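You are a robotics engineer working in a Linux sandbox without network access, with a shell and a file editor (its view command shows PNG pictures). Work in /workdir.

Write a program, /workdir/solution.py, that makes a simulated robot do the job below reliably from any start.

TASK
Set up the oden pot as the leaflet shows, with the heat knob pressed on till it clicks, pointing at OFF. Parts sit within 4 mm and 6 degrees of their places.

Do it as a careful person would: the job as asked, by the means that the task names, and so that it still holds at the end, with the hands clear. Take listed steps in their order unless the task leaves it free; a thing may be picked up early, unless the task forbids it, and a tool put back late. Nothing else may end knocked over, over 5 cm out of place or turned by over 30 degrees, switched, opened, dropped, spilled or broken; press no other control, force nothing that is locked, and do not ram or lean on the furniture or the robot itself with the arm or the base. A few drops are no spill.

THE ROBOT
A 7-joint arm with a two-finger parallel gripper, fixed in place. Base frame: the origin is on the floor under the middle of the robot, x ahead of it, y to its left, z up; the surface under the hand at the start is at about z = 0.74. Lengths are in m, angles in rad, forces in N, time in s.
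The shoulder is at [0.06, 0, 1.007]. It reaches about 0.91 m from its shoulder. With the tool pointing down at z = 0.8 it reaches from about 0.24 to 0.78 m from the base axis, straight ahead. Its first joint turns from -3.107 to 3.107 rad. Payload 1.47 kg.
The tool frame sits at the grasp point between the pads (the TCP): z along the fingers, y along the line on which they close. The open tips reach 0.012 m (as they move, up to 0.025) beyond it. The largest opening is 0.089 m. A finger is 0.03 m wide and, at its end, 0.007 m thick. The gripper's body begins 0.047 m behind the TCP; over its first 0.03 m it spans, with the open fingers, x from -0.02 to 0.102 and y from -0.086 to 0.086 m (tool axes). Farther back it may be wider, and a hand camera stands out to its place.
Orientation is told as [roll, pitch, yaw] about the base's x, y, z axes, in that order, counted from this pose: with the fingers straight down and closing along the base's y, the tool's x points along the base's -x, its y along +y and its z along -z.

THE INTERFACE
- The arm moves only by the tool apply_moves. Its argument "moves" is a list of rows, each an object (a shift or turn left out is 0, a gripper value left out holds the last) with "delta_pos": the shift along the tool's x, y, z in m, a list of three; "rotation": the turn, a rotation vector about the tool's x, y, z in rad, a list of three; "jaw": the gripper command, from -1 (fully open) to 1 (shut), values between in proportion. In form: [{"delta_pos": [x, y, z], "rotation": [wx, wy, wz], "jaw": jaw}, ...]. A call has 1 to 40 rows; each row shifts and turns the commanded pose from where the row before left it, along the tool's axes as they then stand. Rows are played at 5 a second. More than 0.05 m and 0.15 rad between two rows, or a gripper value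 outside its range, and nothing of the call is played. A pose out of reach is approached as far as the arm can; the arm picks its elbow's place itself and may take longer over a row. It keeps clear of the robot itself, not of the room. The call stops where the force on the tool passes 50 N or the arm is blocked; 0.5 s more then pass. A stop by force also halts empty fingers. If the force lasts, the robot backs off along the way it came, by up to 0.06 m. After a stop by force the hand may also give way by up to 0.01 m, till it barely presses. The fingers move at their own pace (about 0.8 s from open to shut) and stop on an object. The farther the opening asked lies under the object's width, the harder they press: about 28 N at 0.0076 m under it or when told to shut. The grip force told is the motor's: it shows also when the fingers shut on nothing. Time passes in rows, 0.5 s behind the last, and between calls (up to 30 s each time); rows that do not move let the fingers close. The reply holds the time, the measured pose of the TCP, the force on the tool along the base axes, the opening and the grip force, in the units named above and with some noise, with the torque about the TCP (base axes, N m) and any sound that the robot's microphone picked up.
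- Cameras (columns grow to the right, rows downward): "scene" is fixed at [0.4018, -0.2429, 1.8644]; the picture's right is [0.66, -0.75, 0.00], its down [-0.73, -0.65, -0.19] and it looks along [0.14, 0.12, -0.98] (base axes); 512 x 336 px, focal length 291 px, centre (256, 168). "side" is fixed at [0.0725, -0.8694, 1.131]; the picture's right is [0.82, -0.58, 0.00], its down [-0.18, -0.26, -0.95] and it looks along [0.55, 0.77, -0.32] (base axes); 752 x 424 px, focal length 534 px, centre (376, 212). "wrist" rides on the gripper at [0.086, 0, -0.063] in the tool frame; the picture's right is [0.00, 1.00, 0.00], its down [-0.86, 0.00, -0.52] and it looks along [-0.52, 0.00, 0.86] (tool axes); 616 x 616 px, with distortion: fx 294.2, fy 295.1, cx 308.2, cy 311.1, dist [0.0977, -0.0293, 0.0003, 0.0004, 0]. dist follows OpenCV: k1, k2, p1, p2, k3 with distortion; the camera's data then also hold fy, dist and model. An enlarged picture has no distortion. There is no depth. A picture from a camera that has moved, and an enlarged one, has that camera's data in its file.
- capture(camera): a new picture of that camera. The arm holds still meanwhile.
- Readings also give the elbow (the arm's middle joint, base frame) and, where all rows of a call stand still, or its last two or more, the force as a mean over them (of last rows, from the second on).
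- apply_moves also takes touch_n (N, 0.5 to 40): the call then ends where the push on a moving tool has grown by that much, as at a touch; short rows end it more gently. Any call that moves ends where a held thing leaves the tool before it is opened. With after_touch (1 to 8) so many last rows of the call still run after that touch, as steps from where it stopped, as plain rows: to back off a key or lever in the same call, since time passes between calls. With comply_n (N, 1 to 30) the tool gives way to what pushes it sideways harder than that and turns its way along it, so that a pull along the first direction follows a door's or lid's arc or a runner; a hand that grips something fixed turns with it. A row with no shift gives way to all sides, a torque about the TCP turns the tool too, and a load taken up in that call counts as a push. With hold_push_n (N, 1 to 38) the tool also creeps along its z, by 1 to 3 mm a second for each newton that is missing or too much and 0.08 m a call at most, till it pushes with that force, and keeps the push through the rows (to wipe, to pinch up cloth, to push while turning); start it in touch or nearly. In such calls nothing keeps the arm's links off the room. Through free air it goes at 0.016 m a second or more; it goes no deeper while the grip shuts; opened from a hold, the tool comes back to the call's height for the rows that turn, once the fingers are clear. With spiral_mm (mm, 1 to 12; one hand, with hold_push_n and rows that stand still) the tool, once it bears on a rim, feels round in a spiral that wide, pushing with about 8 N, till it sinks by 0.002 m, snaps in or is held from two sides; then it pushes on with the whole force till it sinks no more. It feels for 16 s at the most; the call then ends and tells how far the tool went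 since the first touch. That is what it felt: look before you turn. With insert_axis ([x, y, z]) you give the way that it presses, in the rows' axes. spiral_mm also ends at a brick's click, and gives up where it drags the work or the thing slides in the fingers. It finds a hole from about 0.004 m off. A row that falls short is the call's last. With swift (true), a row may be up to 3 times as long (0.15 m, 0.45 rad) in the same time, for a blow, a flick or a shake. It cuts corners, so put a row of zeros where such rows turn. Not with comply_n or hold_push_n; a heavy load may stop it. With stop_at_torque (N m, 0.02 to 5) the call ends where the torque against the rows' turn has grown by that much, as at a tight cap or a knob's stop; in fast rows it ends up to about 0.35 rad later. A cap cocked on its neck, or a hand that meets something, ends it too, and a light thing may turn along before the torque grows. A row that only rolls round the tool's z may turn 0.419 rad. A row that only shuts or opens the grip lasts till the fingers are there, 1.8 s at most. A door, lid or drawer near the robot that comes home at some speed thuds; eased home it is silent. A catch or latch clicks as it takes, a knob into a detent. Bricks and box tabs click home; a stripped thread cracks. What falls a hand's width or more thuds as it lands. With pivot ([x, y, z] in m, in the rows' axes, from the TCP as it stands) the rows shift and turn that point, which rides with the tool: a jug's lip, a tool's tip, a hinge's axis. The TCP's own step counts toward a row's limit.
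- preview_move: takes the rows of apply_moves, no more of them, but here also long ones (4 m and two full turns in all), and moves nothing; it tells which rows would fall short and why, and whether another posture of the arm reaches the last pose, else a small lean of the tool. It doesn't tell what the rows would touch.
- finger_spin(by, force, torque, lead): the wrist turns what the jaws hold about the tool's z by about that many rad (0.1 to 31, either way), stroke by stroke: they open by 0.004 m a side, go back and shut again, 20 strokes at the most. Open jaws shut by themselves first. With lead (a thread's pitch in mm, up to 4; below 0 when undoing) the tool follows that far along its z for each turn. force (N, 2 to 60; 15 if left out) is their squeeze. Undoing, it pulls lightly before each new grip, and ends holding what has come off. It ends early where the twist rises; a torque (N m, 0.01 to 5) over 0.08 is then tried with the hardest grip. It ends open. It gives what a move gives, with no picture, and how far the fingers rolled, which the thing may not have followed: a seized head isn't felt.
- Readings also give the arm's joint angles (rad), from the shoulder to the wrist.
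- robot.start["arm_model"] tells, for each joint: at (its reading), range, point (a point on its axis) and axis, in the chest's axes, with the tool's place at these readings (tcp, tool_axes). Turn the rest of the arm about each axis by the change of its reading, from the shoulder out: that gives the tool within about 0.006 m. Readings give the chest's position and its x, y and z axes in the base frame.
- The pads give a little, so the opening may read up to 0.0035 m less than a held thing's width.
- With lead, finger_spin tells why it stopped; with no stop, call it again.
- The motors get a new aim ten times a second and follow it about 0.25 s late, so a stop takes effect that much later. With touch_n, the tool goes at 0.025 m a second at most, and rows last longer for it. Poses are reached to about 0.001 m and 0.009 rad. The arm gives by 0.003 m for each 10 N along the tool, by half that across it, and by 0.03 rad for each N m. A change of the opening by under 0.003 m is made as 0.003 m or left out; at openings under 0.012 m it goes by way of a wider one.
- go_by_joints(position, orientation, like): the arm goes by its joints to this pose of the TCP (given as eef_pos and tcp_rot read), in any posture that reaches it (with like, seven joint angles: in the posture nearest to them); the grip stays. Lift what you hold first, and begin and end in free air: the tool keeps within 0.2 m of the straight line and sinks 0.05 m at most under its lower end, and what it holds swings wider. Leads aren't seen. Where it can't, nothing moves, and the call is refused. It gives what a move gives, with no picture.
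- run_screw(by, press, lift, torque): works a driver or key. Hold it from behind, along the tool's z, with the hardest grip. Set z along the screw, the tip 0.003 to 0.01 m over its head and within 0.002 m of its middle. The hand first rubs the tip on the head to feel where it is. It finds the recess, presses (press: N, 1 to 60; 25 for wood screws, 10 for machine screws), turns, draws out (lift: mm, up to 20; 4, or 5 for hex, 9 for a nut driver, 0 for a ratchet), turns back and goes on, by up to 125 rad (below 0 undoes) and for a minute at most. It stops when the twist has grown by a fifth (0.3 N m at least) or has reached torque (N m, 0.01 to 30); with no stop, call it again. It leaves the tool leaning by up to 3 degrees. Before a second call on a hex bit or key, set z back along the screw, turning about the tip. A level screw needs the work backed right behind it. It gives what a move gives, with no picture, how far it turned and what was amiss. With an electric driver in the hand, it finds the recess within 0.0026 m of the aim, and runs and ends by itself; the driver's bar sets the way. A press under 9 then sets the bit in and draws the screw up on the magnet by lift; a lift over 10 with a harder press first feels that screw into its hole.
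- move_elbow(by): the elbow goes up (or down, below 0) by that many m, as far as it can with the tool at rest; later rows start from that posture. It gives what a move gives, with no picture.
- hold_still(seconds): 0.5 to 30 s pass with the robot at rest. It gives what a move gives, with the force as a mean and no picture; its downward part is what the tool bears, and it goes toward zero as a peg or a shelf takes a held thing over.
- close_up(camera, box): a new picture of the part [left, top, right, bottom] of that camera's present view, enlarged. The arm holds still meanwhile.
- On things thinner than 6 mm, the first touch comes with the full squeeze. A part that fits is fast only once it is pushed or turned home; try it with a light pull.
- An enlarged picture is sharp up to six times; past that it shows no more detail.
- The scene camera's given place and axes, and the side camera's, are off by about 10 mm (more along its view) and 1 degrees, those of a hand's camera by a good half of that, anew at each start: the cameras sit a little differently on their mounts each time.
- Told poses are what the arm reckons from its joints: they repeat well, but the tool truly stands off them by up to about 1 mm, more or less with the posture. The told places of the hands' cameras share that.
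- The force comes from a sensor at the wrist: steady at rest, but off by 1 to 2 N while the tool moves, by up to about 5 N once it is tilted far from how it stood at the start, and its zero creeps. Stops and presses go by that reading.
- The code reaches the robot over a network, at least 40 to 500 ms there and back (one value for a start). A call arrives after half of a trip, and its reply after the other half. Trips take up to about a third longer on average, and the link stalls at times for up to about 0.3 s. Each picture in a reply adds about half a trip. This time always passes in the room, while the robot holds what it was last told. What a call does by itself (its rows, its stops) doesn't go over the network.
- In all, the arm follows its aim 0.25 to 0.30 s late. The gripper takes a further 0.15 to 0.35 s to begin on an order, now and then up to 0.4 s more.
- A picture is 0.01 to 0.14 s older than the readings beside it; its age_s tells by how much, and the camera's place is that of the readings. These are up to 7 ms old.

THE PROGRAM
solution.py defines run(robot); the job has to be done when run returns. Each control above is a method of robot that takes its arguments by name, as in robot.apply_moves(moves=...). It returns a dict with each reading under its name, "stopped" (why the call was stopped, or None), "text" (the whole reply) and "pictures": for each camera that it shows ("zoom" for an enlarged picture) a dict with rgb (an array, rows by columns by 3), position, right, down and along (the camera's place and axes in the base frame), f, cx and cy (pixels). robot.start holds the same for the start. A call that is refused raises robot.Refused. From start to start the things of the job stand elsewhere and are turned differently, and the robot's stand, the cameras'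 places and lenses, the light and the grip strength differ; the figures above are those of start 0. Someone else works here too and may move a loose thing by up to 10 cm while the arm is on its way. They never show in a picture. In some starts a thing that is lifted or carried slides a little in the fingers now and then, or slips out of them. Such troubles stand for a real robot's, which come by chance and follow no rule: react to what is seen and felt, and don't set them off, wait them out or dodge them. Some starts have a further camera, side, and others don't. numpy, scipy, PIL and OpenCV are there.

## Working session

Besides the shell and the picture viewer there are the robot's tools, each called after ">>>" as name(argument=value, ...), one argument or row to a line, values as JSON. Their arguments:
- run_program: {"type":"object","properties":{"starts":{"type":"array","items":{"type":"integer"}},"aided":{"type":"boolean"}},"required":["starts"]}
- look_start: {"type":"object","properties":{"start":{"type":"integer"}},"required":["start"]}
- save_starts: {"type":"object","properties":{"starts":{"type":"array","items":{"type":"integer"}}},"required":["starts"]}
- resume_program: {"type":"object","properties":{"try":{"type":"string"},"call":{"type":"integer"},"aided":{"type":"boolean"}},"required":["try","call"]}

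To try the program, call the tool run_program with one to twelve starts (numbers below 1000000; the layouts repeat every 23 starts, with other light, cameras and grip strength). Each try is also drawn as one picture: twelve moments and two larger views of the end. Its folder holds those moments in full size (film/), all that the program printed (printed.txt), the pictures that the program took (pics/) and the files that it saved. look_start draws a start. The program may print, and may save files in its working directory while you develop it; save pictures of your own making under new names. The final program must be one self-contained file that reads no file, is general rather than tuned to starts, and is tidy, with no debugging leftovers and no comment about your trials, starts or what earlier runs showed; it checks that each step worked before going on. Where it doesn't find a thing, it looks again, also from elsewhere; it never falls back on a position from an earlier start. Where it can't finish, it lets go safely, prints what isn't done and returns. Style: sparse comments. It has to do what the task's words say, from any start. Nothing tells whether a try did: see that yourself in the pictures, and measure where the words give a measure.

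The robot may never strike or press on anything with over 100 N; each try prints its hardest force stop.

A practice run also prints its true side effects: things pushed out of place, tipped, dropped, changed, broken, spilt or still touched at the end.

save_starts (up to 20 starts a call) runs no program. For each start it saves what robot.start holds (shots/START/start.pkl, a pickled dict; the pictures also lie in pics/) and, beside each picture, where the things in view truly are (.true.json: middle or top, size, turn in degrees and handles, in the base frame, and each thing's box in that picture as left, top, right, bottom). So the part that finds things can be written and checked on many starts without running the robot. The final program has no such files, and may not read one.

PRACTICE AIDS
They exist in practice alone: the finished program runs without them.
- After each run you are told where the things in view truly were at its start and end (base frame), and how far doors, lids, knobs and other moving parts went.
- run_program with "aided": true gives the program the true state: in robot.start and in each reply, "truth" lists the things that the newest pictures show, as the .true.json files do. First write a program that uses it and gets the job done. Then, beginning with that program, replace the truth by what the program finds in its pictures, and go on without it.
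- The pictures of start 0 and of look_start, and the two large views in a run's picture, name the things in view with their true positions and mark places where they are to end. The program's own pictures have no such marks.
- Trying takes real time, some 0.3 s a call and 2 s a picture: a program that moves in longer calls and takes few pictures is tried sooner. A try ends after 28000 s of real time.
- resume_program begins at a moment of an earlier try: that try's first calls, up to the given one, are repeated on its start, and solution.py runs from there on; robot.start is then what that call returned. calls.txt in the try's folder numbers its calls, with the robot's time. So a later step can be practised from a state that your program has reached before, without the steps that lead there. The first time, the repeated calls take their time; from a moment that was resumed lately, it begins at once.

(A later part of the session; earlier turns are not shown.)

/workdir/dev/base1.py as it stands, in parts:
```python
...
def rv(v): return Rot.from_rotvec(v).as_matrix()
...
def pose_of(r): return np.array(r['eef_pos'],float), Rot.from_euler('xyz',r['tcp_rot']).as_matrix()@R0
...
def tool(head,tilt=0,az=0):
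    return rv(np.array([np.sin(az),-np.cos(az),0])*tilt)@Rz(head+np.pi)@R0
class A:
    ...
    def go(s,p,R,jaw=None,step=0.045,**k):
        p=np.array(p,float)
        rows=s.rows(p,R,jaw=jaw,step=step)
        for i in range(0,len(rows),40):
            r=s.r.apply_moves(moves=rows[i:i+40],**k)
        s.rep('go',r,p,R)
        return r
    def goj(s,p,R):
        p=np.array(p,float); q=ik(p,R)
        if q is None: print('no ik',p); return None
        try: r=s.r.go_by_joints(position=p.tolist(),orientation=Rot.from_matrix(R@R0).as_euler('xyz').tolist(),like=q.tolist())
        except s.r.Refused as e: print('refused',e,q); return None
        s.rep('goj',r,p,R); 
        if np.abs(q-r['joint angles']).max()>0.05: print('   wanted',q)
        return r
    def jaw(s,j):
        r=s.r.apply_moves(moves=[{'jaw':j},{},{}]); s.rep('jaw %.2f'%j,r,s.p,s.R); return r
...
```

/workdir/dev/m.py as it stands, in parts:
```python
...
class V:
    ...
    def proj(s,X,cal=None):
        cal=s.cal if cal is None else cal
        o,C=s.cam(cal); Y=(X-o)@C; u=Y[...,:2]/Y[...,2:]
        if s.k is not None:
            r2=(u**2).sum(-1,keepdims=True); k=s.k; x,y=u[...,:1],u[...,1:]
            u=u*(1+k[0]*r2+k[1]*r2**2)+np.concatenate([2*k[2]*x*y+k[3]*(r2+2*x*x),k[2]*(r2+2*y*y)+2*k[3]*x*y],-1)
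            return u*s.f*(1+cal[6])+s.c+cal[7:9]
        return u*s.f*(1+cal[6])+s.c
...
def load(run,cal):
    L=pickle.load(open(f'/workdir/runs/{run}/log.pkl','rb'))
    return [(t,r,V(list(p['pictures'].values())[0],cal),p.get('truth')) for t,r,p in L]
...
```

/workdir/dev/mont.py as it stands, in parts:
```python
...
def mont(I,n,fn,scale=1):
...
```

```bash
cd /workdir; cat dev/m.py; cat dev/m_heater.py; cat dev/m_parts.py; cat dev/mont.py
```

```text
import sys,pickle,cv2,numpy as np
sys.path.insert(0,'/workdir/dev')
from base1 import *
from mont import mont
class V:
    def __init__(s,pic,cal):
        s.rgb=pic['rgb']; U,_,W=np.linalg.svd(np.array([pic['right'],pic['down'],pic['along']]).T); s.C0=U@W
        s.o0=np.array(pic['position']); s.f=np.array([pic['f'],pic.get('fy',pic['f'])]); s.c=np.array([pic['cx'],pic['cy']])-.5
        s.k=pic.get('dist'); s.cal=cal
        s.img=cv2.GaussianBlur(np.sqrt(s.rgb.astype(np.float32)+8),(0,0),.8)
    def cam(s,cal=None):
        cal=s.cal if cal is None else cal
        return s.o0+s.C0@cal[:3], s.C0@rv(cal[3:6])
    def proj(s,X,cal=None):
        cal=s.cal if cal is None else cal
        o,C=s.cam(cal); Y=(X-o)@C; u=Y[...,:2]/Y[...,2:]
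        if s.k is not None:
            r2=(u**2).sum(-1,keepdims=True); k=s.k; x,y=u[...,:1],u[...,1:]
            u=u*(1+k[0]*r2+k[1]*r2**2)+np.concatenate([2*k[2]*x*y+k[3]*(r2+2*x*x),k[2]*(r2+2*y*y)+2*k[3]*x*y],-1)
            return u*s.f*(1+cal[6])+s.c+cal[7:9]
        return u*s.f*(1+cal[6])+s.c
    def ray(s,uv):
        o,C=s.cam(); u=(np.array(uv,float)-s.c)/s.f/(1+s.cal[6]); assert s.k is None
        d=C@np.r_[u,1]; return o,d/np.linalg.norm(d)
    def plane(s,p,ex,ey,hx,hy,res):
        xs=np.arange(-hx,hx,res)+res/2; ys=np.arange(hy,-hy,-res)-res/2
        X=p+xs[None,:,None]*ex+ys[:,None,None]*ey
        uv=s.proj(X).astype(np.float32)
        return cv2.remap(s.rgb,uv[...,0],uv[...,1],cv2.INTER_LINEAR)[:,:,::-1].copy()
def load(run,cal):
    L=pickle.load(open(f'/workdir/runs/{run}/log.pkl','rb'))
    return [(t,r,V(list(p['pictures'].values())[0],cal),p.get('truth')) for t,r,p in L]
def grid(im,hx,hy,res,step=.01):
    h,w=im.shape[:2]
    for x in np.arange(-int(hx/step),int(hx/step)+1)*step:
        u=int((x+hx)/res); cv2.line(im,(u,0),(u,6 if round(x/step)%5 else 14),(0,255,255),1)
        if round(x/step)%2==0: cv2.putText(im,'%d'%round(x*1000),(u-10,26),0,.33,(0,255,255),1)
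    for y in np.arange(-int(hy/step),int(hy/step)+1)*step:
        v=int((hy-y)/res); cv2.line(im,(0,v),(6 if round(y/step)%5 else 14,v),(0,255,255),1)
        if round(y/step)%2==0: cv2.putText(im,'%d'%round(y*1000),(16,v+4),0,.33,(0,255,255),1)
    return im
from scipy.optimize import least_squares
def seg(a,b,n=12,m=.06):
    a=np.array(a,float);b=np.array(b,float);t=np.linspace(m,1-m,n)[:,None]
    return a+(b-a)*t,np.tile((b-a)/np.linalg.norm(b-a),(n,1))
def circ(c,r,n=40):
    t=np.arange(n)*2*np.pi/n+.03
    return np.array(c)+r*np.c_[np.cos(t),np.sin(t),0*t],np.c_[-np.sin(t),np.cos(t),0*t]
def rect(x0,x1,y0,y1,z,n=12):
    c=[(x0,y0,z),(x1,y0,z),(x1,y1,z),(x0,y1,z)]
    return [seg(c[i],c[(i+1)%4],n) for i in range(4)]
def find(v,X,T,rng,pol=None):
    u=v.proj(X); t=v.proj(X+1e-4*T)-u; t/=np.linalg.norm(t,axis=1,keepdims=True); n=np.c_[t[:,1],-t[:,0]]
    s=np.arange(-rng-1,rng+1.01,.5); G=(u[:,None,None]+s[None,:,None,None]*n[:,None,None]+np.arange(-2,3)[None,None,:,None]*t[:,None,None]).astype(np.float32)
    N=len(X); P=cv2.remap(v.img,G[...,0].reshape(N,-1),G[...,1].reshape(N,-1),cv2.INTER_LINEAR).reshape(N,len(s),5,3).mean(2)
    g=np.linalg.norm(P[:,2:]-P[:,:-2],axis=2); s=s[1:-1]
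    pk=(g[:,1:-1]>=g[:,2:])&(g[:,1:-1]>g[:,:-2]); sc=pk*g[:,1:-1]*np.exp(-.5*(s[1:-1]/rng*1.3)**2)
    i=sc.argmax(1)+1; k=np.arange(N); a,b,c=g[k,i-1],g[k,i],g[k,i+1]; d=s[i]+.5*.5*(a-c)/(a-2*b+c-1e-9)
    h,w=v.rgb.shape[:2]
    ok=(sc.max(1)>.3)&(u[:,0]>rng)&(u[:,1]>rng)&(u[:,0]<w-rng)&(u[:,1]<h-rng)
    return u+d[:,None]*n,n,ok
def fit(views,model,P,free,cal,calfree=(),rngs=(14,8,5,3,2,2),pv=None,show=True):
    P=dict(P); extra=np.zeros((len(views),6))
    def pts(P,o=None):
        R=Rz(P['yaw'])@rv([P.get('rx',0),P.get('ry',0),0]); p=np.array([P['x'],P['y'],P['z']])
        E=model(P,R.T@(o-p)); X=np.vstack([e[0] for e in E]);T=np.vstack([e[1] for e in E]); ids=np.concatenate([[i]*len(e[0]) for i,e in enumerate(E)])
        vis=np.concatenate([np.broadcast_to(e[2] if len(e)>2 else True,len(e[0])) for e in E])
        return X@R.T+p,T@R.T,ids,vis
    for rng in rngs:
        M=[]
        for v in views:
            X,T,ids,vis=pts(P,v.cam()[0]); m,n,ok=find(v,X,T,rng); M.append((m,n,ok&vis))
        def res(x,split=False):
            Q=dict(P); Q.update({k:x[i] for i,k in enumerate(free)}); c=cal.copy(); c[list(calfree)]=x[len(free):]
            out=[((v.proj(pts(Q,v.cam()[0])[0],c)-m)*n).sum(1)[ok] for v,(m,n,ok) in zip(views,M)]
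            return out if split else np.concatenate(out)
        x0=np.r_[[P[k] for k in free],cal[list(calfree)]]
        r=least_squares(res,x0,loss='cauchy',f_scale=max(.4,rng/5),x_scale=1e-3,max_nfev=12)
        P.update({k:r.x[i] for i,k in enumerate(free)}); cal[list(calfree)]=r.x[len(free):]
    if show:
        print({k:round(float(P[k])*(1000 if k not in('yaw','rx','ry') else 180/np.pi),2) for k in free}); print('cal',cal*1000,'med',np.round([np.median(np.abs(e)) for e in res(r.x,True)],2))
    ims=[]
    for v in views:
        im=v.rgb[:,:,::-1].copy(); X,T,ids,vis=pts(P,v.cam()[0])
        for u in v.proj(X)[vis].clip(-9,2000): cv2.circle(im,(int(u[0]*16),int(u[1]*16)),16,(0,255,0),-1,cv2.LINE_AA,4)
        ims.append(im)
    return P,ims
from m import *
def heater(P,o):
    E=rect(P['px0'],P['px1'],P['py0'],P['py1'],P['zd'])+[circ((P['dx'],0,P['zf']),P['r1']),circ((P['dx'],0,P['zf']),P['r2'],20)]
    E+=rect(-P['hx'],P['hx'],-P['hy'],P['hy'],P['zt'],16)
    return E
P0=dict(px0=.083,px1=.155,py0=-.0835,py1=-.0115,zd=.07,dx=-.031,zf=.025,r1=.0675,r2=.02,hx=.156,hy=.095,zt=.069)
if __name__=='__main__':
  for run,pose,ids in (('006_start14',(.467,.07,-178),range(1,16,2)),('005_start21',(.512,-.111,-87),range(1,22,2))):
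    cal=np.zeros(9); L=load(run,cal); P=dict(P0,x=pose[0],y=pose[1],yaw=np.radians(pose[2]),z=.74)
    vs=[L[i][2] for i in ids]
    P,_=fit(vs[:6],heater,P,['x','y','yaw'],cal,range(6),rngs=(25,18,12,8))
    P,_=fit(vs,heater,P,['x','y','yaw','px0','px1','py0','py1','zd','dx','zf','r1','r2','zt','hx','hy'],cal,range(6),rngs=(8,5,3,2))
    P,ims=fit(vs,heater,P,['x','y','yaw','px0','px1','py0','py1','zd','dx','zf','r1','r2','zt','hx','hy'],cal,range(7),rngs=(3,2,2))
    fit([L[i-1][2] for i in ids],heater,P,[],cal,[7,8],rngs=(3,2))
    pickle.dump((cal,P),open(f'/workdir/dev/cal_{run}.pkl','wb'))
  mont(ims[:6],3,'/workdir/pics/a.png',.8)
  print('per view')
  for run,ids in (('006_start14',range(1,16,2)),('005_start21',range(1,22,2))):
    cal,P=pickle.load(open(f'/workdir/dev/cal_{run}.pkl','rb')); L=load(run,cal)
    for i in ids:
        Q,_=fit([L[i][2]],heater,P,['x','y','z','yaw'],cal,rngs=(3,2),show=False)
        p,R=pose_of(L[i][1]); off=L[i][2].o0-p-R@np.array([.0862,0,-.0637])
        print(i,np.round([1000*(Q[k]-P[k]) for k in ('x','y','z','yaw')],2),np.round(off*1000,2))
from m import *
cal,PH=pickle.load(open('cal_006_start14.pkl','rb')); L=load('006_start14',cal)
def near(c,r,o,n=40,lim=0):
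    X,T=circ(c,r,n); N=(X-c)/r; d=o-X; return X,T,(N*d).sum(1)>lim*np.linalg.norm(d[:,:2],axis=1)
def sil(r0,z0,r1,z1,o):
    a=np.arctan2(o[1],o[0]); b=np.arccos(min(1,r0/np.hypot(*o[:2])))
    return [seg((r0*np.cos(t),r0*np.sin(t),z0),(r1*np.cos(t),r1*np.sin(t),z1),6) for t in (a-b,a+b)]
def pan(P,o): return rect(-P['hx'],P['hx'],-P['hy'],P['hy'],P['h'],20)+rect(-P['hx']+P['t'],P['hx']-P['t'],-P['hy']+P['t'],P['hy']-P['t'],P['h'],20)
def lid(P,o):
    E=rect(-P['hx'],P['hx'],-P['hy'],P['hy'],P['t'],14)
    for e,n,s in zip(rect(-P['hx'],P['hx'],-P['hy'],P['hy'],P['b'],14),((0,-1),(1,0),(0,1),(-1,0)),range(4)): E.append((*e,((o-e[0])[:,:2]@n)>.03))
    E+=rect(-P['bx'],P['bx'],P['bc']-P['by'],P['bc']+P['by'],P['h'],8)
    if 'r' in P: E.append(circ((P['cx'],P['cy'],P['t']),P['r']))
    return E
def knob(P,o):
    E=[circ((0,0,P['h']),P['r']),near((0,0,0),P['r0'],o,lim=.3)]
    c=[(P['w'],P['b']),(P['w'],P['s']),(0,P['tip']),(-P['w'],P['s']),(-P['w'],P['b'])]
    return E+[seg((*c[i],P['ha']),(*c[(i+1)%5],P['ha']),6,.15) for i in range(5)]
def warmer(P,o): return [circ((0,0,P['h']),P['ro']),circ((0,0,P['h']),P['ri']),near((0,0,P['b0']),P['rb'],o,lim=.3),near((0,0,P['b1']),P['rb'],o,lim=.3),near((0,0,0),P['r0'],o,lim=.3)]+sil(P['rs'],.02,P['rs'],.09,o)
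def mustard(P,o): return [circ((0,0,P['h']),P['rk'],20),circ((0,0,P['z1']),P['r1']),near((0,0,P['z2']),P['r2'],o),near((0,0,P['z3']),P['r3'],o),near((0,0,0),P['r0'],o,lim=.6)]
def basket(P,o):
    a=P['a']; E=[seg(p,q,10,.12) for p,q in (((-a,-a,P['z1']),(a,-a,P['z1'])),((a,-a,P['z1']),(a,a,P['z1'])),((a,a,P['z1']),(-a,a,P['z1'])),((-a,a,P['z1']),(-a,-a,P['z1'])))]
    return E+rect(-P['px'],P['px'],-P['py'],P['py'],P['h'],8)
def div(P,o): return rect(-P['hx'],P['hx'],-P['t'],P['t'],0,20)
out=[]
def go(ids,model,pose,P,fixed=(),r0=(16,10,6),pf=('x','y','yaw'),r1=(10,7,5,3,2,2)):
    P=dict(P,x=pose[0],y=pose[1],yaw=np.radians(pose[2]),z=pose[3] if len(pose)>3 else .74); vs=[L[i][2] for i in ids]
    P,_=fit(vs,model,P,list(pf),cal,rngs=r0,show=False)
    print(model.__name__,pose); P,ims=fit(vs,model,P,[k for k in P if k not in fixed and (k!='z' or 'z' in pf)],cal,rngs=r1); out.append(ims[-1]); return P
if __name__=='__main__':
    go((17,19,21),pan,(.413,.362,112),dict(hx=.11,hy=.08,h=.07,t=.002),r0=(8,4),r1=(2,2,2))
    go((31,33,35),lid,(.444,-.17,69),dict(hx=.055,hy=.083,t=.012,b=.003,bx=.045,by=.006,bc=0,h=.036,r=.028,cx=-.016,cy=.04))
    go((37,39,41),lid,(.731,-.194,-90),dict(hx=.055,hy=.083,t=.012,b=.003,bx=.045,by=.006,bc=0,h=.036))
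    go((55,57,59),knob,(.561,-.326,57),dict(h=.018,r=.0155,r0=.017,w=.004,b=.0135,s=-.004,tip=-.015,ha=.02),r0=(25,16,10))
    go((61,63,65),warmer,(.75,.218,0),dict(h=.125,ro=.024,ri=.021,b0=.098,b1=.116,rb=.0245,r0=.023,rs=.024),fixed=['yaw'],pf='xy')
    go((49,51,53),mustard,(.69,-.37,0),dict(h=.055,rk=.005,z1=.045,r1=.018,z2=.041,r2=.02,z3=.038,r3=.023,r0=.019),fixed=['yaw'],pf='xy',r1=(14,10,7,5,3,2))
    go((43,45,47),basket,(.448,-.344,117),dict(a=.028,z1=.034,px=.025,py=.002,h=.057))
    for p,hx in (((.655,.315,-98,.806),.106),((.584,.326,-98,.806),.076),((.619,.32,-98,.806),.076)):
        go((23,25,27,29),div,p,dict(hx=hx,t=.0015),pf=('x','y','z','yaw'),r0=(8,6,4),r1=(3,2,2))
    mont(out[:8],4,'../pics/a.png',.75)
import cv2,numpy as np,sys
def mont(I,n,fn,scale=1):
    h=max(i.shape[0] for i in I); w=max(i.shape[1] for i in I)
    J=[]
    for i in I:
        c=np.zeros((h,w,3),np.uint8); c[:i.shape[0],:i.shape[1]]=i; J.append(c)
    while len(J)%n: J.append(J[0]*0)
    M=np.vstack([np.hstack(J[i:i+n]) for i in range(0,len(J),n)])
    if scale!=1: M=cv2.resize(M,None,fx=scale,fy=scale,interpolation=cv2.INTER_AREA)
    cv2.imwrite(fn,M)
if __name__=='__main__':
    I=[]
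    for f in sys.argv[4:]:
        im=cv2.imread(f); cv2.putText(im,f.split('/')[-1][:3],(5,25),0,0.8,(0,255,255),2); I.append(im)
    mont(I,int(sys.argv[2]),sys.argv[1],float(sys.argv[3]))
```

```bash
cd /workdir; cat runs/008_start14/calls.txt | head -60; cat runs/009_start14/calls.txt | tail -22; cat runs/009_start14/printed.txt | cut -c1-330; head -40 runs/008_start14/printed.txt | cut -c1-300; ls runs/008_start14 runs/009_start14
```

```text
1 3.6 s go_by_joints
2 5.4 s go_by_joints
3 7.3 s apply_moves
4 7.5 s capture
5 8.9 s apply_moves
6 9.1 s capture
7 11.3 s apply_moves
8 13.2 s apply_moves
9 14.8 s apply_moves
10 16.0 s hold_still
11 16.2 s capture
12 18.2 s apply_moves
13 20.4 s go_by_joints
14 21.4 s apply_moves
15 22.6 s hold_still
16 22.8 s capture
17 23.0 s close_up
18 23.4 s capture
19 24.8 s apply_moves
20 26.6 s apply_moves
21 34.2 s apply_moves
22 34.5 s capture
23 36.4 s apply_moves
24 37.8 s apply_moves
25 38.0 s capture
26 38.2 s capture
27 39.5 s apply_moves
28 44.1 s go_by_joints
29 46.0 s apply_moves
30 46.2 s capture
31 47.4 s apply_moves
32 47.6 s capture
33 49.8 s apply_moves
34 51.6 s apply_moves
35 53.1 s apply_moves
36 54.3 s hold_still
37 54.5 s capture
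38 56.3 s apply_moves
39 59.6 s go_by_joints
40 60.5 s apply_moves
41 61.7 s hold_still
42 61.9 s capture
43 62.2 s close_up
44 62.5 s capture
45 63.7 s apply_moves
46 66.8 s apply_moves
47 67.0 s capture
48 69.3 s apply_moves
49 70.8 s apply_moves
50 71.0 s capture
51 71.4 s capture
52 73.0 s apply_moves
53 76.4 s go_by_joints
54 78.1 s apply_moves
55 78.3 s capture
56 79.6 s apply_moves
57 79.8 s capture
58 82.0 s apply_moves
59 84.0 s apply_moves
60 85.5 s apply_moves
11 16.2 s capture
12 18.2 s apply_moves
13 20.4 s go_by_joints
14 21.4 s apply_moves
15 22.6 s hold_still
16 22.8 s capture
17 23.0 s close_up
18 23.4 s capture
19 24.8 s apply_moves
20 26.6 s apply_moves
21 28.1 s apply_moves
22 29.7 s apply_moves
23 31.2 s apply_moves
24 32.7 s apply_moves
25 34.2 s apply_moves
26 35.8 s apply_moves
27 37.3 s apply_moves
28 38.9 s apply_moves
29 40.4 s apply_moves
30 40.6 s capture
31 42.8 s apply_moves
32 43.0 s capture
   >> t: 26.6 | eef_pos: [0.3474, 0.1129, 0.8405] | force: [-0.2, 0.0, 0.4] | width: 0.034 | finger_force: 28.0 | stopped in row 5: the force on the tool changed by as much as was asked; the commanded pose now lies on the row's line, as far along as the tool got
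   >> t: 28.1 | eef_pos: [0.3475, 0.1129, 0.8404] | force: [-6.0, -0.2, 7.0] | mean force: [-5.74, -0.09, 6.29] | width: 0.034 | finger_force: 28.1
   >> t: 29.7 | eef_pos: [0.3475, 0.1129, 0.8404] | force: [-7.2, -0.7, 9.4] | mean force: [-7.12, -0.61, 9.38] | width: 0.034 | finger_force: 27.7
   >> t: 31.2 | eef_pos: [0.3475, 0.1129, 0.8404] | force: [-8.2, -1.1, 11.9] | mean force: [-8.22, -1.0, 11.82] | width: 0.034 | finger_force: 28.7
   >> t: 32.7 | eef_pos: [0.3475, 0.1129, 0.8403] | force: [-10.4, -1.9, 16.8] | mean force: [-10.44, -1.91, 16.79] | width: 0.034 | finger_force: 27.8
   >> t: 34.2 | eef_pos: [0.3475, 0.1129, 0.8403] | force: [-11.6, -2.2, 19.2] | mean force: [-11.57, -2.32, 19.3] | width: 0.034 | finger_force: 27.9
   >> t: 35.8 | eef_pos: [0.3476, 0.1129, 0.84] | force: [-13.5, -3.0, 23.8] | mean force: [-13.32, -3.05, 23.88] | width: 0.034 | finger_force: 28.3
   >> t: 37.3 | eef_pos: [0.3475, 0.1131, 0.8387] | force: [-13.6, -2.7, 24.2] | mean force: [-13.56, -2.74, 24.25] | width: 0.034 | finger_force: 28.1
   >> t: 38.9 | eef_pos: [0.3474, 0.1134, 0.8378] | force: [-13.7, -2.9, 24.7] | mean force: [-13.8, -2.92, 24.8] | width: 0.034 | finger_force: 28.3
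   >> t: 40.4 | eef_pos: [0.3473, 0.1134, 0.836] | force: [-14.0, -2.8, 25.6] | mean force: [-13.93, -2.73, 25.56] | width: 0.034 | finger_force: 28.3
dict_keys(['stopped', 'text', 't', 'eef_pos', 'tcp_rot', 'force', 'mean force', 'ft_torque', 'width', 'finger_force', 'joint angles', 'elbow', "joints allow a turn about the tool's z of", 'chest position', 'chest axes', 'truth', 'pictures'])
   TRUTH [{'name': 'heat knob', 'centre': [0.347, 0.112, 0.822], 'size': [0.034, 0.034, 0.02], 'yaw': -179.0, 'tilt': 0, 'foot_top_z': [0.811, 0.832]}]
   >> t: 42.8 | eef_pos: [0.3472, 0.1134, 0.8362] | force: [-2.9, 1.9, 4.1] | mean force: [-3.08, 1.81, 4.46] | width: 0.034 | finger_force: 27.2
   TRUTH [{'name': 'heat knob', 'centre': [0.347, 0.112, 0.822], 'size': [0.034, 0.034, 0.02], 'yaw': -179.0, 'tilt': 0, 'foot_top_z': [0.811, 0.832]}]
goj [ 0.4 -0.1 -0.2] [-0.004  0.    -0.002] None [0.209, 0.038, -0.213, 1.759, 0.003, 1.346, 0.0] [0.3, -0.1, 0.2] 0.0888 3.6
   wanted [-0.      0.0351  0.      1.7615  0.      1.345   0.    ]
===== heat knob
goj [-0.2  0.2 -0.8] [0.006 0.001 0.003] None [-0.564, 0.503, -0.016, 1.588, 0.014, 1.054, -0.012] [-0.2, 0.0, -0.2] 0.0888 5.4
jaw -0.24 [ 0.2 -0.5  0.3] [-0.002 -0.001  0.   ] None [-0.564, 0.503, -0.017, 1.588, 0.014, 1.052, -0.012] [0.0, -0.1, 0.1] 0.0548 7.3
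go [-0.5  0.2 -0. ] [-0.005  0.003 -0.005] None [-0.553, 0.623, -0.026, 1.67, 0.012, 0.846, 0.0] [-0.1, -0.3, 0.0] 0.0548 8.9
go [ 0.6 -0.6  0.3] [ 0.    -0.005  0.003] None [-0.56, 0.679, -0.019, 1.674, 0.021, 0.785, -0.017] [-0.3, 0.3, 0.1] 0.0548 11.3
jaw 1.00 [0.  0.2 0. ] [0. 0. 0.] None [-0.56, 0.679, -0.019, 1.674, 0.021, 0.785, -0.017] [-0.1, -0.1, -0.1] 0.034 13.2
   >> eef_pos: [0.5626, -0.3261, 0.7691] | tcp_rot: [-0.003, 0.004, 2.569] | force: [-0.1, -0.1, -0.1] | mean force: [-0.11, -0.07, -0.05] | ft_torque: [0.02, -0.02, -0.01] | width: 0.034 | finger_force: 28.0
go [ 0.4 -0.7  0.1] [0. 0. 0.] None [-0.559, 0.627, -0.021, 1.665, 0.021, 0.846, -0.017] [-0.2, 0.2, -0.1] 0.034 14.8
   >> eef_pos: [0.563, -0.3267, 0.7989] | tcp_rot: [-0.003, 0.004, 2.569] | force: [-0.1, 0.2, 0.1] | mean force: [-0.16, 0.14, 0.02] | ft_torque: [-0.03, -0.03, 0.0] | width: 0.034 | finger_force: 28.2
go [-0.2  0.8  0.6] [0. 0. 0.] None [-0.546, 0.272, -0.038, 1.658, 0.016, 1.208, -0.017] [0.5, -0.1, 0.0] 0.034 18.2
goj [-0.8  0.4 -0.4] [-0.     0.     0.002] None [0.368, -0.431, 0.007, 2.728, 0.009, 0.848, -1.239] [0.0, 0.1, 0.3] 0.034 20.4
go [ 0.4 -0.6  0.6] [-0.     0.002 -0.   ] None [0.367, -0.429, 0.003, 2.724, 0.009, 0.852, -1.239] [0.3, 0.0, 0.1] 0.034 21.4
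   >> eef_pos: [0.3478, 0.1125, 0.8797] | tcp_rot: [-0.005, 0.004, -1.538] | force: [0.1, 0.0, 0.0] | mean force: [0.18, -0.01, 0.06] | ft_torque: [0.01, 0.02, 0.0] | width: 0.034 | finger_force: 27.9
   TRUTH [([0.347, 0.111, 0.861], -178.0, 0)]
go [-0.2  0.5 -0.2] [-0.  0. -0.] None [0.368, -0.38, 0.005, 2.754, 0.009, 0.771, -1.236] [0.2, 0.1, 0.2] 0.034 24.8
go [-0.2 -0.1  5.3] [-0.     0.002 -0.   ] stopped in row 5: the force on the tool changed by as much as was asked; the commanded pose now lies on the row's line, as far along as the tool got [0.368, -0.33, 0.005, 2.777, 0.009, 0.698, -1.237] [-0.2, 0.0, 0.4] 0.034 26.6
   >> eef_pos: [0.3472, 0.1129, 0.8404] | tcp_rot: [-0.005, 0.004, -1.538] | force: [-0.2, 0.0, 0.4] | ft_torque: [0.02, 0.02, 0.01] | width: 0.034 | finger_force: 27.9 | stopped in row 5: the force on the tool changed by as much as was asked; the commanded pose now lies on the row's line, as far al
   >> eef_pos: [0.3472, 0.1118, 0.8404] | tcp_rot: [0.0, 0.016, -1.545] | force: [-0.3, -0.1, 0.1] | mean force: [-2.59, 0.43, 8.66] | ft_torque: [0.0, 0.02, 0.0] | width: 0.034 | finger_force: 28.3 | the tool went since the first touch: [-0.0002, -0.0012, -0.0002] | stopped in row 5: it sank and be
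jaw -0.24 [ 0.   0.  -0.4] [0. 0. 0.] None [0.37, -0.337, -0.007, 2.787, 0.019, 0.686, -1.25] [0.0, -0.1, 0.2] 0.0551 36.4
go [-0.3  0.2  0. ] [ 0.    -0.002 -0.   ] None [0.368, -0.483, -0.007, 2.7, 0.014, 0.918, -1.243] [0.1, 0.2, -0.2] 0.0551 37.8
   TRUTH [([0.347, 0.111, 0.822], -178.0, 0)]
go [ 1.1 -0.6 -0.7] [0. 0. 0.] None [0.37, -0.583, -0.009, 2.505, 0.01, 1.213, -1.239] [0.1, 0.0, -0.2] 0.0548 39.5
===== inner pan
goj [-0.   0.3 -0.4] [ 0.     0.    -0.002] None [0.778, -0.075, 0.091, 2.222, 0.009, 0.993, 2.053] [0.3, -0.4, -0.1] 0.0551 44.1
   wanted [ 0.8702 -0.0752  0.      2.2217 -0.      0.9952  2.057 ]
jaw 0.44 [ 0.1 -0.1  0.1] [0.002 0.001 0.   ] None [0.778, -0.075, 0.089, 2.224, 0.009, 0.993, 2.051] [0.2, -0.4, -0.1] 0.0252 46.0
go [-0.3 -0.1  0.5] [ 0.     0.    -0.002] None [0.77, 0.072, 0.101, 2.339, -0.009, 0.731, 2.065] [0.2, -0.1, 0.1] 0.0252 47.4
go [ 0.9 -0.6 -0.3] [ 0.002  0.001 -0.002] None [0.768, 0.141, 0.099, 2.361, -0.023, 0.639, 2.072] [-0.2, 0.0, 0.3] 0.0252 49.8
jaw 1.00 [-0.3 -0.2 -0.3] [-0.002 -0.001 -0.   ] None [0.768, 0.141, 0.099, 2.361, -0.023, 0.639, 2.072] [-1.1, -0.5, 0.4] 0.003 51.6
   >> eef_pos: [0.3416, 0.3324, 0.8142] | tcp_rot: [0.0, 0.0, 1.953] | force: [-1.1, -0.5, 0.4] | mean force: [-0.72, -0.32, 0.52] | ft_torque: [0.0, 0.0, 0.01] | width: 0.003 | finger_force: 25.7
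go [-0.8  0.9 -0. ] [-0.004 -0.001  0.009] None [0.766, 0.077, 0.105, 2.337, -0.016, 0.731, 2.061] [0.0, 0.3, -4.4] 0.0033 53.1
   >> eef_pos: [0.341, 0.3334, 0.8441] | tcp_rot: [0.001, 0.004, 1.962] | force: [-0.1, 0.0, -4.4] | mean force: [-0.05, 0.07, -4.43] | ft_torque: [-0.13, 0.29, 0.0] | width: 0.0033 | finger_force: 25.9
go [ 0.3 -0.8  0. ] [0. 0. 0.] None [0.833, -0.23, 0.042, 2.244, 0.009, 1.129, 2.051] [-0.1, 0.1, -4.0] 0.0033 56.3
goj [ 0.5 -0.1  0. ] [-0.004 -0.007 -0.005] None [0.143, -0.033, -0.157, 2.239, -0.01, 0.927, -0.028] [0.7, -0.2, -3.8] 0.0033 59.6
   wanted [-0.0151 -0.0288  0.      2.2332  0.      0.9372 -0.043 ]
go [ 0.  -0.4 -0.3] [-0.     0.005  0.002] None [0.143, -0.026, -0.159, 2.231, -0.005, 0.942, -0.044] [0.1, 0.0, -3.8] 0.0033 60.5
   >> eef_pos: [0.502, -0.007, 0.9139] | tcp_rot: [0.0, -0.005, -3.112] | force: [0.1, -0.2, -3.9] | mean force: [0.08, -0.11, -3.8] | ft_torque: [-0.3, -0.01, -0.01] | width: 0.0033 | finger_force: 25.5
   TRUTH [([0.498, 0.071, 0.873], -178.0, 1)]
runs/008_start14:
calls.txt
film
film.png
log.pkl
pics
printed.txt
solution.py

runs/009_start14:
calls.txt
film
film.png
pics
printed.txt
solution.py
```

View /workdir/start0/pics/000_scene.png

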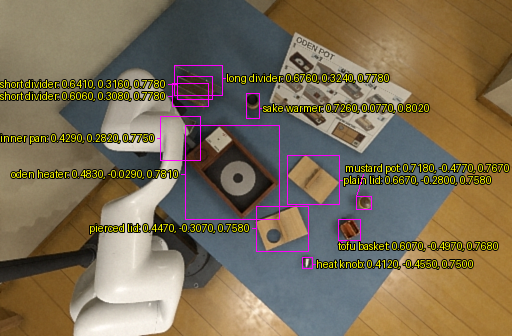

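```bash
cd /workdir; cat dev/base1.py > solution.py; cat >> solution.py <<'E'
def run(robot):
    a=A(robot); Z=np.array([0,0,1.])
    def show(r): print('   >>',' | '.join(l for l in r['text'].split('\n') if not l.startswith(('chest','joint','elbow','tcp_rot','ft_t'))), [k for k in r if k not in ('stopped', 'text', 't', 'eef_pos', 'tcp_rot', 'force', 'mean force', 'ft_torque', 'width', 'finger_force', 'joint angles', 'elbow', "joints allow a turn about the tool's z of", 'chest position', 'chest axes', 'truth', 'pictures')])
    def truth(n):
        r=robot.capture(camera='wrist'); print('   TRUTH',[t for t in r['truth'] if t['name']==n])
    p0=a.p.copy(); R=a.R
    show(robot.apply_moves(moves=[{'jaw':-.2},{},{}]))
    truth('heat knob')
    a.go(p0+.03*Z,R); a.jaw(1)
    show(a.go(p0+.005*Z,R,touch_n=3))
    truth('heat knob')
    for i in range(14):
        r=robot.apply_moves(moves=[{'delta_pos':[0,0,.0015]},{},{},{}]); show(r)
        if r['stopped'] or r['force'][2]>42: break
    truth('heat knob')
    r=robot.apply_moves(moves=[{'delta_pos':[0,0,-.01]}]*5+[{},{},{}]); show(r)
    truth('heat knob')
E
```

```text
(no output)
```

>>> resume_program(
  try="008_start14",
  call=20,
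  aided=true,
)

```text
start 14: the program ran to its end; ended at 57 s after 22 calls; force stops 0; side effects: none; picture: runs/010_start14/film.png
truly, at the start (base frame, m): oden heater middle [0.467, 0.07, 0.781], turned -178.0 degrees; inner pan middle [0.413, 0.362, 0.775], turned 112.0 degrees; long divider middle [0.655, 0.315, 0.778], turned -98.0 degrees; short divider middle [0.584, 0.326, 0.778], turned -98.0 degrees; short divider middle [0.619, 0.32, 0.778], turned -98.0 degrees; tofu basket middle [0.448, -0.344, 0.768], turned 117.0 degrees; pierced lid middle [0.444, -0.17, 0.758], turned 69.0 degrees; plain lid middle [0.731, -0.194, 0.758], turned -90.0 degrees; sake warmer middle [0.75, 0.218, 0.802], turned -98.0 degrees; mustard pot middle [0.69, -0.37, 0.767], turned 140.0 degrees; heat knob middle [0.561, -0.326, 0.75], turned 57.0 degrees; divider stand middle [0.617, 0.321, 0.752], turned -98.0 degrees
truly, at the end (base frame, m): oden heater middle [0.467, 0.07, 0.781], turned -178.0 degrees; inner pan middle [0.413, 0.362, 0.775], turned 112.0 degrees; long divider middle [0.655, 0.315, 0.778], turned -98.0 degrees; short divider middle [0.584, 0.326, 0.778], turned -98.0 degrees; short divider middle [0.619, 0.32, 0.778], turned -98.0 degrees; tofu basket middle [0.448, -0.344, 0.768], turned 117.0 degrees; pierced lid middle [0.444, -0.17, 0.758], turned 69.0 degrees; plain lid middle [0.731, -0.194, 0.758], turned -90.0 degrees; sake warmer middle [0.75, 0.218, 0.802], turned -98.0 degrees; mustard pot middle [0.69, -0.37, 0.767], turned 140.0 degrees; heat knob middle [0.347, 0.112, 0.821], turned -178.0 degrees; divider stand middle [0.617, 0.321, 0.752], turned -98.0 degrees
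4, 0.02], 'yaw': -178.0, 'tilt': 0, 'foot_top_z': [0.812, 0.832]}]
   >> t: 35.2 | eef_pos: [0.3472, 0.1129, 0.8565] | force: [-2.0, -0.8, 4.9] | mean force: [-2.0, -0.78, 4.93] | width: 0.0 | finger_force: 22.4 []
   >> t: 36.7 | eef_pos: [0.3472, 0.113, 0.8564] | force: [-3.2, -1.3, 7.6] | mean force: [-3.25, -1.23, 7.59] | width: 0.0 | finger_force: 22.3 []
   >> t: 38.2 | eef_pos: [0.3472, 0.113, 0.8564] | force: [-4.3, -1.7, 10.0] | mean force: [-4.38, -1.64, 10.02] | width: 0.0 | finger_force: 22.3 []
   >> t: 39.8 | eef_pos: [0.3473, 0.113, 0.8562] | force: [-6.6, -2.5, 14.9] | mean force: [-6.58, -2.42, 14.81] | width: 0.0 | finger_force: 21.9 []
   >> t: 41.4 | eef_pos: [0.3474, 0.113, 0.8561] | force: [-7.6, -2.9, 17.2] | mean force: [-7.52, -2.84, 17.14] | width: 0.0 | finger_force: 21.6 []
   >> t: 42.9 | eef_pos: [0.3481, 0.1129, 0.8558] | force: [-8.2, -3.7, 20.8] | mean force: [-8.58, -3.69, 21.05] | width: 0.0 | finger_force: 21.7 []
   >> t: 44.4 | eef_pos: [0.3481, 0.1128, 0.8558] | force: [-9.5, -2.8, 23.4] | mean force: [-9.58, -2.72, 23.56] | width: 0.0 | finger_force: 22.3 []
   >> t: 45.9 | eef_pos: [0.3481, 0.1129, 0.8557] | force: [-9.2, -4.9, 25.5] | mean force: [-9.23, -4.91, 25.52] | width: 0.0 | finger_force: 22.2 []
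   >> t: 47.4 | eef_pos: [0.3481, 0.1129, 0.8557] | force: [-12.8, -3.9, 30.6] | mean force: [-12.77, -3.85, 30.63] | width: 0.0 | finger_force: 21.9 []
   >> t: 49.0 | eef_pos: [0.3481, 0.1129, 0.8556] | force: [-13.9, -4.2, 33.0] | mean force: [-13.9, -4.14, 33.07] | width: 0.0 | finger_force: 22.0 []
   >> t: 50.5 | eef_pos: [0.3476, 0.1127, 0.8548] | force: [-16.8, -5.6, 36.4] | mean force: [-16.82, -5.41, 36.41] | width: 0.0 | finger_force: 22.2 | heard: snap ['heard']
   >> t: 52.0 | eef_pos: [0.3476, 0.1127, 0.8548] | force: [-17.9, -6.0, 39.1] | mean force: [-17.99, -6.0, 39.03] | width: 0.0 | finger_force: 21.8 []
   >> t: 53.5 | eef_pos: [0.3476, 0.1127, 0.8547] | force: [-20.1, -6.9, 43.7] | mean force: [-20.14, -6.78, 43.79] | width: 0.0 | finger_force: 21.9 []
   TRUTH [{'name': 'heat knob', 'centre': [0.347, 0.112, 0.821], 'size': [0.034, 0.034, 0.02], 'yaw': -178.0, 'tilt': 1, 'foot_top_z': [0.81, 0.831]}]
   >> t: 56.2 | eef_pos: [0.3473, 0.1128, 0.8871] | force: [0.3, -0.2, -0.1] | mean force: [0.13, -0.16, 0.09] | width: 0.0 | finger_force: 22.7 []
   TRUTH [{'name': 'heat knob', 'centre': [0.347, 0.112, 0.821], 'size': [0.034, 0.034, 0.02], 'yaw': -178.0, 'tilt': 0, 'foot_top_z': [0.81, 0.831]}]
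```

```bash
cd /workdir/dev; cat > t1.py <<'E'
import pickle,json,numpy as np,glob
np.set_printoptions(precision=3,suppress=True,linewidth=200)
s=pickle.load(open('/workdir/shots/3/start.pkl','rb')); print(s.keys()); print(s['arm_model'])
for i in range(23):
    s=pickle.load(open(f'/workdir/shots/{i}/start.pkl','rb'))
    T={}
    for f in glob.glob(f'/workdir/shots/{i}/pics/*.true.json'):
        j=json.load(open(f)); j=j['things'] if isinstance(j,dict) else j
        for t in j: T[t['name'],tuple(t['centre'])]=t
    out=[]
    for n in ('oden heater','inner pan','long divider','tofu basket','pierced lid','plain lid','sake warmer','mustard pot','heat knob'):
        t=[v for k,v in T.items() if k[0]==n]
        if not t: out.append('    -    '); continue
        t=t[0]; c=t['centre']; az=np.degrees(np.arctan2(c[1],c[0]-.06)); out.append('%.2f/%3d/%4d'%(np.hypot(c[0]-.06,c[1]),az,(t['yaw']-az+180)%360-180))
    print('%2d'%i,np.array(s['chest position'])[2],[v['centre'][2] for k,v in T.items() if k[0]=='oden heater'],' '.join(out))
E
python t1.py
python - <<'E'
import sys; sys.path.insert(0,'/workdir/dev')
from m import *
cal=pickle.load(open('/workdir/dev/cal_005_start21.pkl','rb'))[0]
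L=load('005_start21',cal)
ims=[]
for i in (32,34,36,37):
    v=L[i][2]; im=v.rgb[:,:,::-1].copy(); p,R=pose_of(L[i][1]); w=L[i][1]['width']
    tip=np.interp(w,[0,.012,.034,.05,.07,.089],[24.7,25.3,24.8,23.1,18.9,12.5])/1e3
    for sg in (1,-1):
        for x,col in ((.015,(0,255,0)),(-.015,(0,0,255))):
            P=np.array([[x,w/2,-.047],[x,w/2,tip],[x,w/2+.007,tip],[x,w/2+.014,tip-.035],[x,w/2+.042,-.047]])*[1,sg,1]
            u=v.proj(p+P@R.T); cv2.polylines(im,[u.astype(np.int32)],False,col,1)
    ims.append(im[250:])
mont(ims,2,'/workdir/pics/a.png',.9)
E
```

```text
dict_keys(['stopped', 'text', 't', 'eef_pos', 'tcp_rot', 'force', 'ft_torque', 'width', 'finger_force', 'joint angles', 'elbow', 'chest position', 'chest axes', 'pictures', 'arm_model'])
{'at': [-1.23081, 0.03927, 0.47979, 1.82998, -0.01955, 1.27671, 2.39546], 'range': [[-3.05433, 3.05433], [-2.02458, 2.05949], [-3.05433, 3.05433], [-0.05236, 3.15905], [-3.05433, 3.05433], [-1.65806, 3.10669], [-3.05433, 3.05433]], 'point': [[0.06, 0.0, 0.0], [0.06, 0.0, 0.0], [0.0638, -0.0108, 0.2928], [0.1022, -0.0466, 0.291], [0.3585, -0.2854, 0.2659], [0.3585, -0.2854, 0.2659], [0.4143, -0.337, 0.1689]], 'axis': [[0.0, 0.0, 1.0], [0.9428, 0.3334, 0.0], [0.0131, -0.0369, 0.9992], [0.6826, 0.7306, 0.0181], [0.703, -0.6496, -0.2896], [0.6785, 0.7346, -0.0007], [-0.0002, -0.0007, -1.0]], 'slides': [False, False, False, False, False, False, False], 'tcp': [0.4142, -0.3371, 0.0191], 'tool_axes': [[-1.0, -0.0004, 0.0002], [-0.0004, 1.0, -0.0007], [-0.0002, -0.0007, -1.0]]}
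 0 1.0068 [0.781] 0.42/ -3/  88 0.46/ 37/-111 0.70/ 27/-103 0.74/-42/ -67 0.49/-38/ 100 0.67/-24/-155 0.67/  6/  54 0.81/-35/-157 0.58/-52/  -7
 1 1.007 [0.781] 0.42/ -7/-163 0.46/ 33/ 114 0.67/ 17/-112 0.59/-54/  19 0.46/-43/  54 0.70/-29/   8 0.64/ -9/ 104 0.85/-42/-162 0.78/-45/ 131
 2 1.0069 [0.781] 0.32/ -6/  67 0.49/ 41/  57 0.61/  8/ -79 0.63/-42/ -49 0.46/-48/ 171 0.73/-29/-175 0.55/-10/ 169 0.64/-17/-152 0.67/-50/  98
 3 1.0071 [0.781] 0.43/ 13/ -99 0.57/ 48/  -4 0.71/ 21/ -84 0.73/-20/  86 0.34/-32/-150 0.58/-18/-171 0.64/ -3/  51 0.67/-39/ 147 0.66/-29/  51
 4 1.0071 [0.781] 0.47/  1/ -93 0.46/ 42/  63 0.72/ 24/-124 0.86/-26/-147 0.39/-42/  76 0.72/-18/  13 0.70/ -1/ -63 0.63/-48/ -27 0.67/-54/   4
 5 1.007 [0.781] 0.50/-13/ -75 0.39/ 29/ -52 0.70/ 18/ -78 0.87/-47/ 116 0.62/-37/  48 0.73/-23/  24 0.68/-13/  24 0.81/-40/ 158 0.72/-45/  62
 6 1.0071 [0.781] 0.45/ -7/  -1 0.46/ 35/ -57 0.71/ 17/ -90 0.60/-57/ 162 0.41/-46/ 152 0.66/-34/   0 0.79/-26/ 123 0.78/-46/ -35 0.67/-51/ 118
 7 1.0071 [0.781] 0.45/  1/  78 0.52/ 45/  37 0.73/ 25/ -81 0.37/-37/ 125 0.53/-32/  35 0.67/-26/  16 0.64/ -8/-135 0.87/-34/  69 0.69/-48/-136
 8 1.0069 [0.781] 0.47/ -4/-155 0.46/ 31/ -23 0.71/ 17/-107 0.71/-41/-103 0.58/-34/ 146 0.85/-27/ 127 0.68/-19/  25 0.83/-39/ -42 0.49/-53/ 126
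 9 1.0067 [0.781] 0.37/  8/ 163 0.46/ 42/ 125 0.70/ 20/-101 0.82/-27/ -30 0.44/-31/-142 0.63/-16/-150 0.62/  1/ 102 0.81/-40/-116 0.57/-48/ -92
10 1.0069 [0.781] 0.46/-12/ -74 0.49/ 28/-171 0.72/ 16/ -92 0.62/-60/-155 0.49/-46/ -62 0.76/-30/ -53 0.69/  1/  84 0.69/-43/  20 0.71/-52/-136
11 1.007 [0.781] 0.44/-10/-159 0.45/ 23/ -40 0.69/ 15/-115 0.74/-19/  35 0.57/-39/  10 0.82/-34/  28 0.38/-43/-166 0.72/-53/ 154 0.63/-53/-157
12 1.0071 [0.781] 0.42/ -7/  33 0.51/ 31/-120 0.72/ 17/-130 0.87/-30/  -5 0.46/-45/ -11 0.68/-30/  29 0.65/-10/ -95 0.76/-20/ 169 0.63/-48/-101
13 1.0069 [0.781] 0.45/ -1/ -90 0.54/ 40/ 178 0.72/ 14/-112 0.55/-26/ 153 0.48/-51/-165 0.72/-25/ -81 0.65/ -4/ -60 0.65/-43/  71 0.76/-43/ 100
14 1.0071 [0.781] 0.41/  9/ 172 0.51/ 45/  66 0.67/ 27/-125 0.52/-41/ 158 0.42/-23/  92 0.70/-16/ -73 0.72/ 17/-115 0.73/-30/ 170 0.60/-33/  90
15 1.007 [0.781] 0.41/ 14/ 146 0.53/ 52/-120 0.70/ 36/-128 0.71/-31/-164 0.43/-22/  60 0.64/-18/  20 0.76/-12/  84 0.80/-28/  29 0.54/-38/-126
16 1.007 [0.781] 0.43/-10/  30 0.51/ 38/ 146 0.73/ 14/ -97 0.61/-49/ 104 0.48/-43/ -47 0.69/-30/ 118 0.69/-19/-173 0.82/-25/  81 0.67/-41/-106
17 1.0071 [0.781] 0.48/  2/-172 0.50/ 45/  33 0.73/ 23/ -98 0.80/-39/-117 0.38/-42/ 138 0.66/-25/  34 0.66/-12/ -68 0.62/-43/-175 0.47/-55/ 130
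18 1.0069 [0.781] 0.48/-16/ -72 0.39/ 34/-171 0.70/  2/-110 0.82/-52/ 104 0.53/-51/  90 0.84/-31/ -46 0.67/-17/ 144 0.82/-44/-131 0.68/-46/  63
19 1.0069 [0.781] 0.37/ 14/-154 0.56/ 50/-176 0.72/ 18/-129 0.62/ -4/ 161 0.46/-34/  -7 0.61/-20/  30 0.63/  6/-167 0.79/-27/ -69 0.67/-33/  53
20 1.007 [0.781] 0.44/-14/ -77 0.35/ 33/-129 0.63/ 18/-143 0.71/-45/ -13 0.53/-49/  47 0.75/-31/ -63 0.71/-11/  78 0.81/-41/ 150 0.62/-61/  39
21 1.007 [0.781] 0.47/-13/ -73 0.48/ 23/-111 0.69/ 11/-127 0.84/-41/ 172 0.52/-50/ -13 0.69/-36/  36 0.69/-13/ -10 0.83/-34/-115 0.71/-51/ -64
22 1.0069 [0.781] 0.46/ -8/  92 0.41/ 33/ -38 0.66/ 19/-107 0.74/-43/ 100 0.58/-36/  45 0.74/-24/ 108 0.66/ -4/ 152 0.85/-36/ -49 0.63/-48/-157
```

View /workdir/pics/a.png

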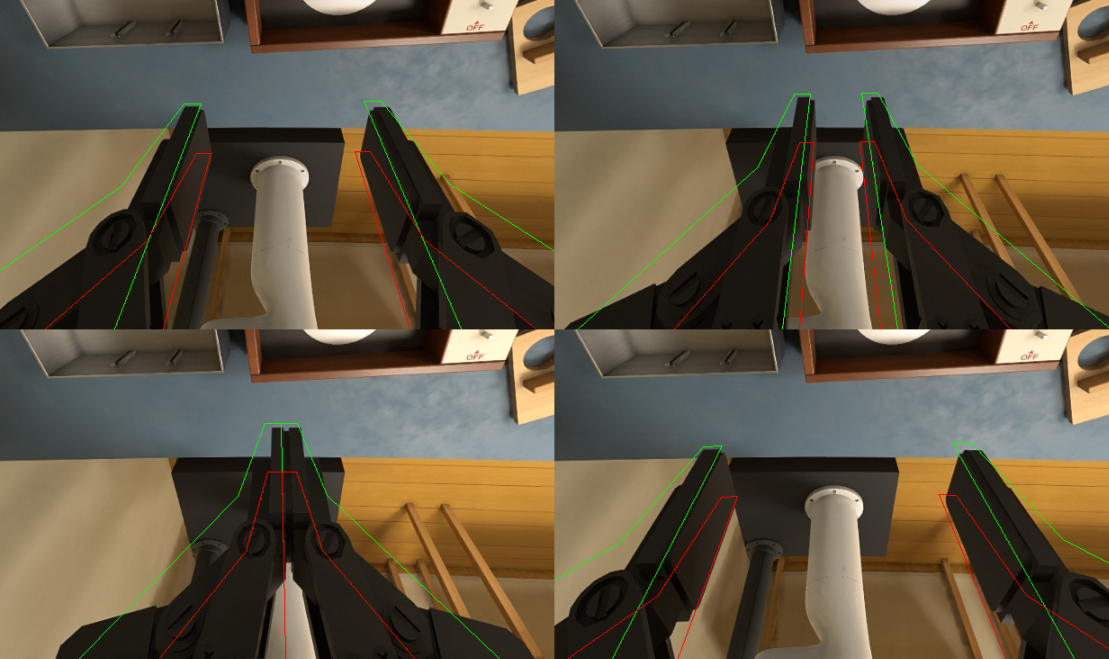

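```bash
cd /workdir; cat dev/base1.py > solution.py; cat >> solution.py <<'E'
def run(robot):
    a=A(robot); Z=np.array([0,0,1.])
    R=tool(0.3); p=np.array([.5,.05,1.0])
    a.goj(p,R)
    cp,cR=p.copy(),R.copy()
    def step(d,w=(0,0,0),n=0,**k):
        nonlocal cp,cR
        r=robot.apply_moves(moves=[{'delta_pos':(cR.T@np.array(d)).tolist(),'rotation':(cR.T@np.array(w,float)).tolist()}]+[{}]*n,**k)
        cp=cp+d; cR=rv(w)@cR
        a.p,a.R=pose_of(r); print('cmd',np.round((cp-p)*1000,2),'meas',np.round((a.p-p)*1000,2),'err',np.round((a.p-cp)*1000,2),np.round(1000*Rot.from_matrix(cR@R.T).as_rotvec(),1),np.round(1000*Rot.from_matrix(a.R@R.T).as_rotvec(),1))
    for i in range(2): step(np.zeros(3))
    for i in range(8): step(np.array([.0003,0,0]))
    for i in range(8): step(np.array([-.0003,0,0]))
    for i in range(6): step(np.array([0,.0003,0]))
    for i in range(8): step(np.zeros(3),(0,0,.002))
    for i in range(5): step(np.zeros(3),(0.002,0,0))
    for i in range(5): step(np.array([0,0,-.01]))
    for i in range(3): step(np.array([0,0,.02]),n=2)
    for i in range(4): step(np.array([0,0,-.01]),touch_n=3)
E
```

```text
(no output)
```

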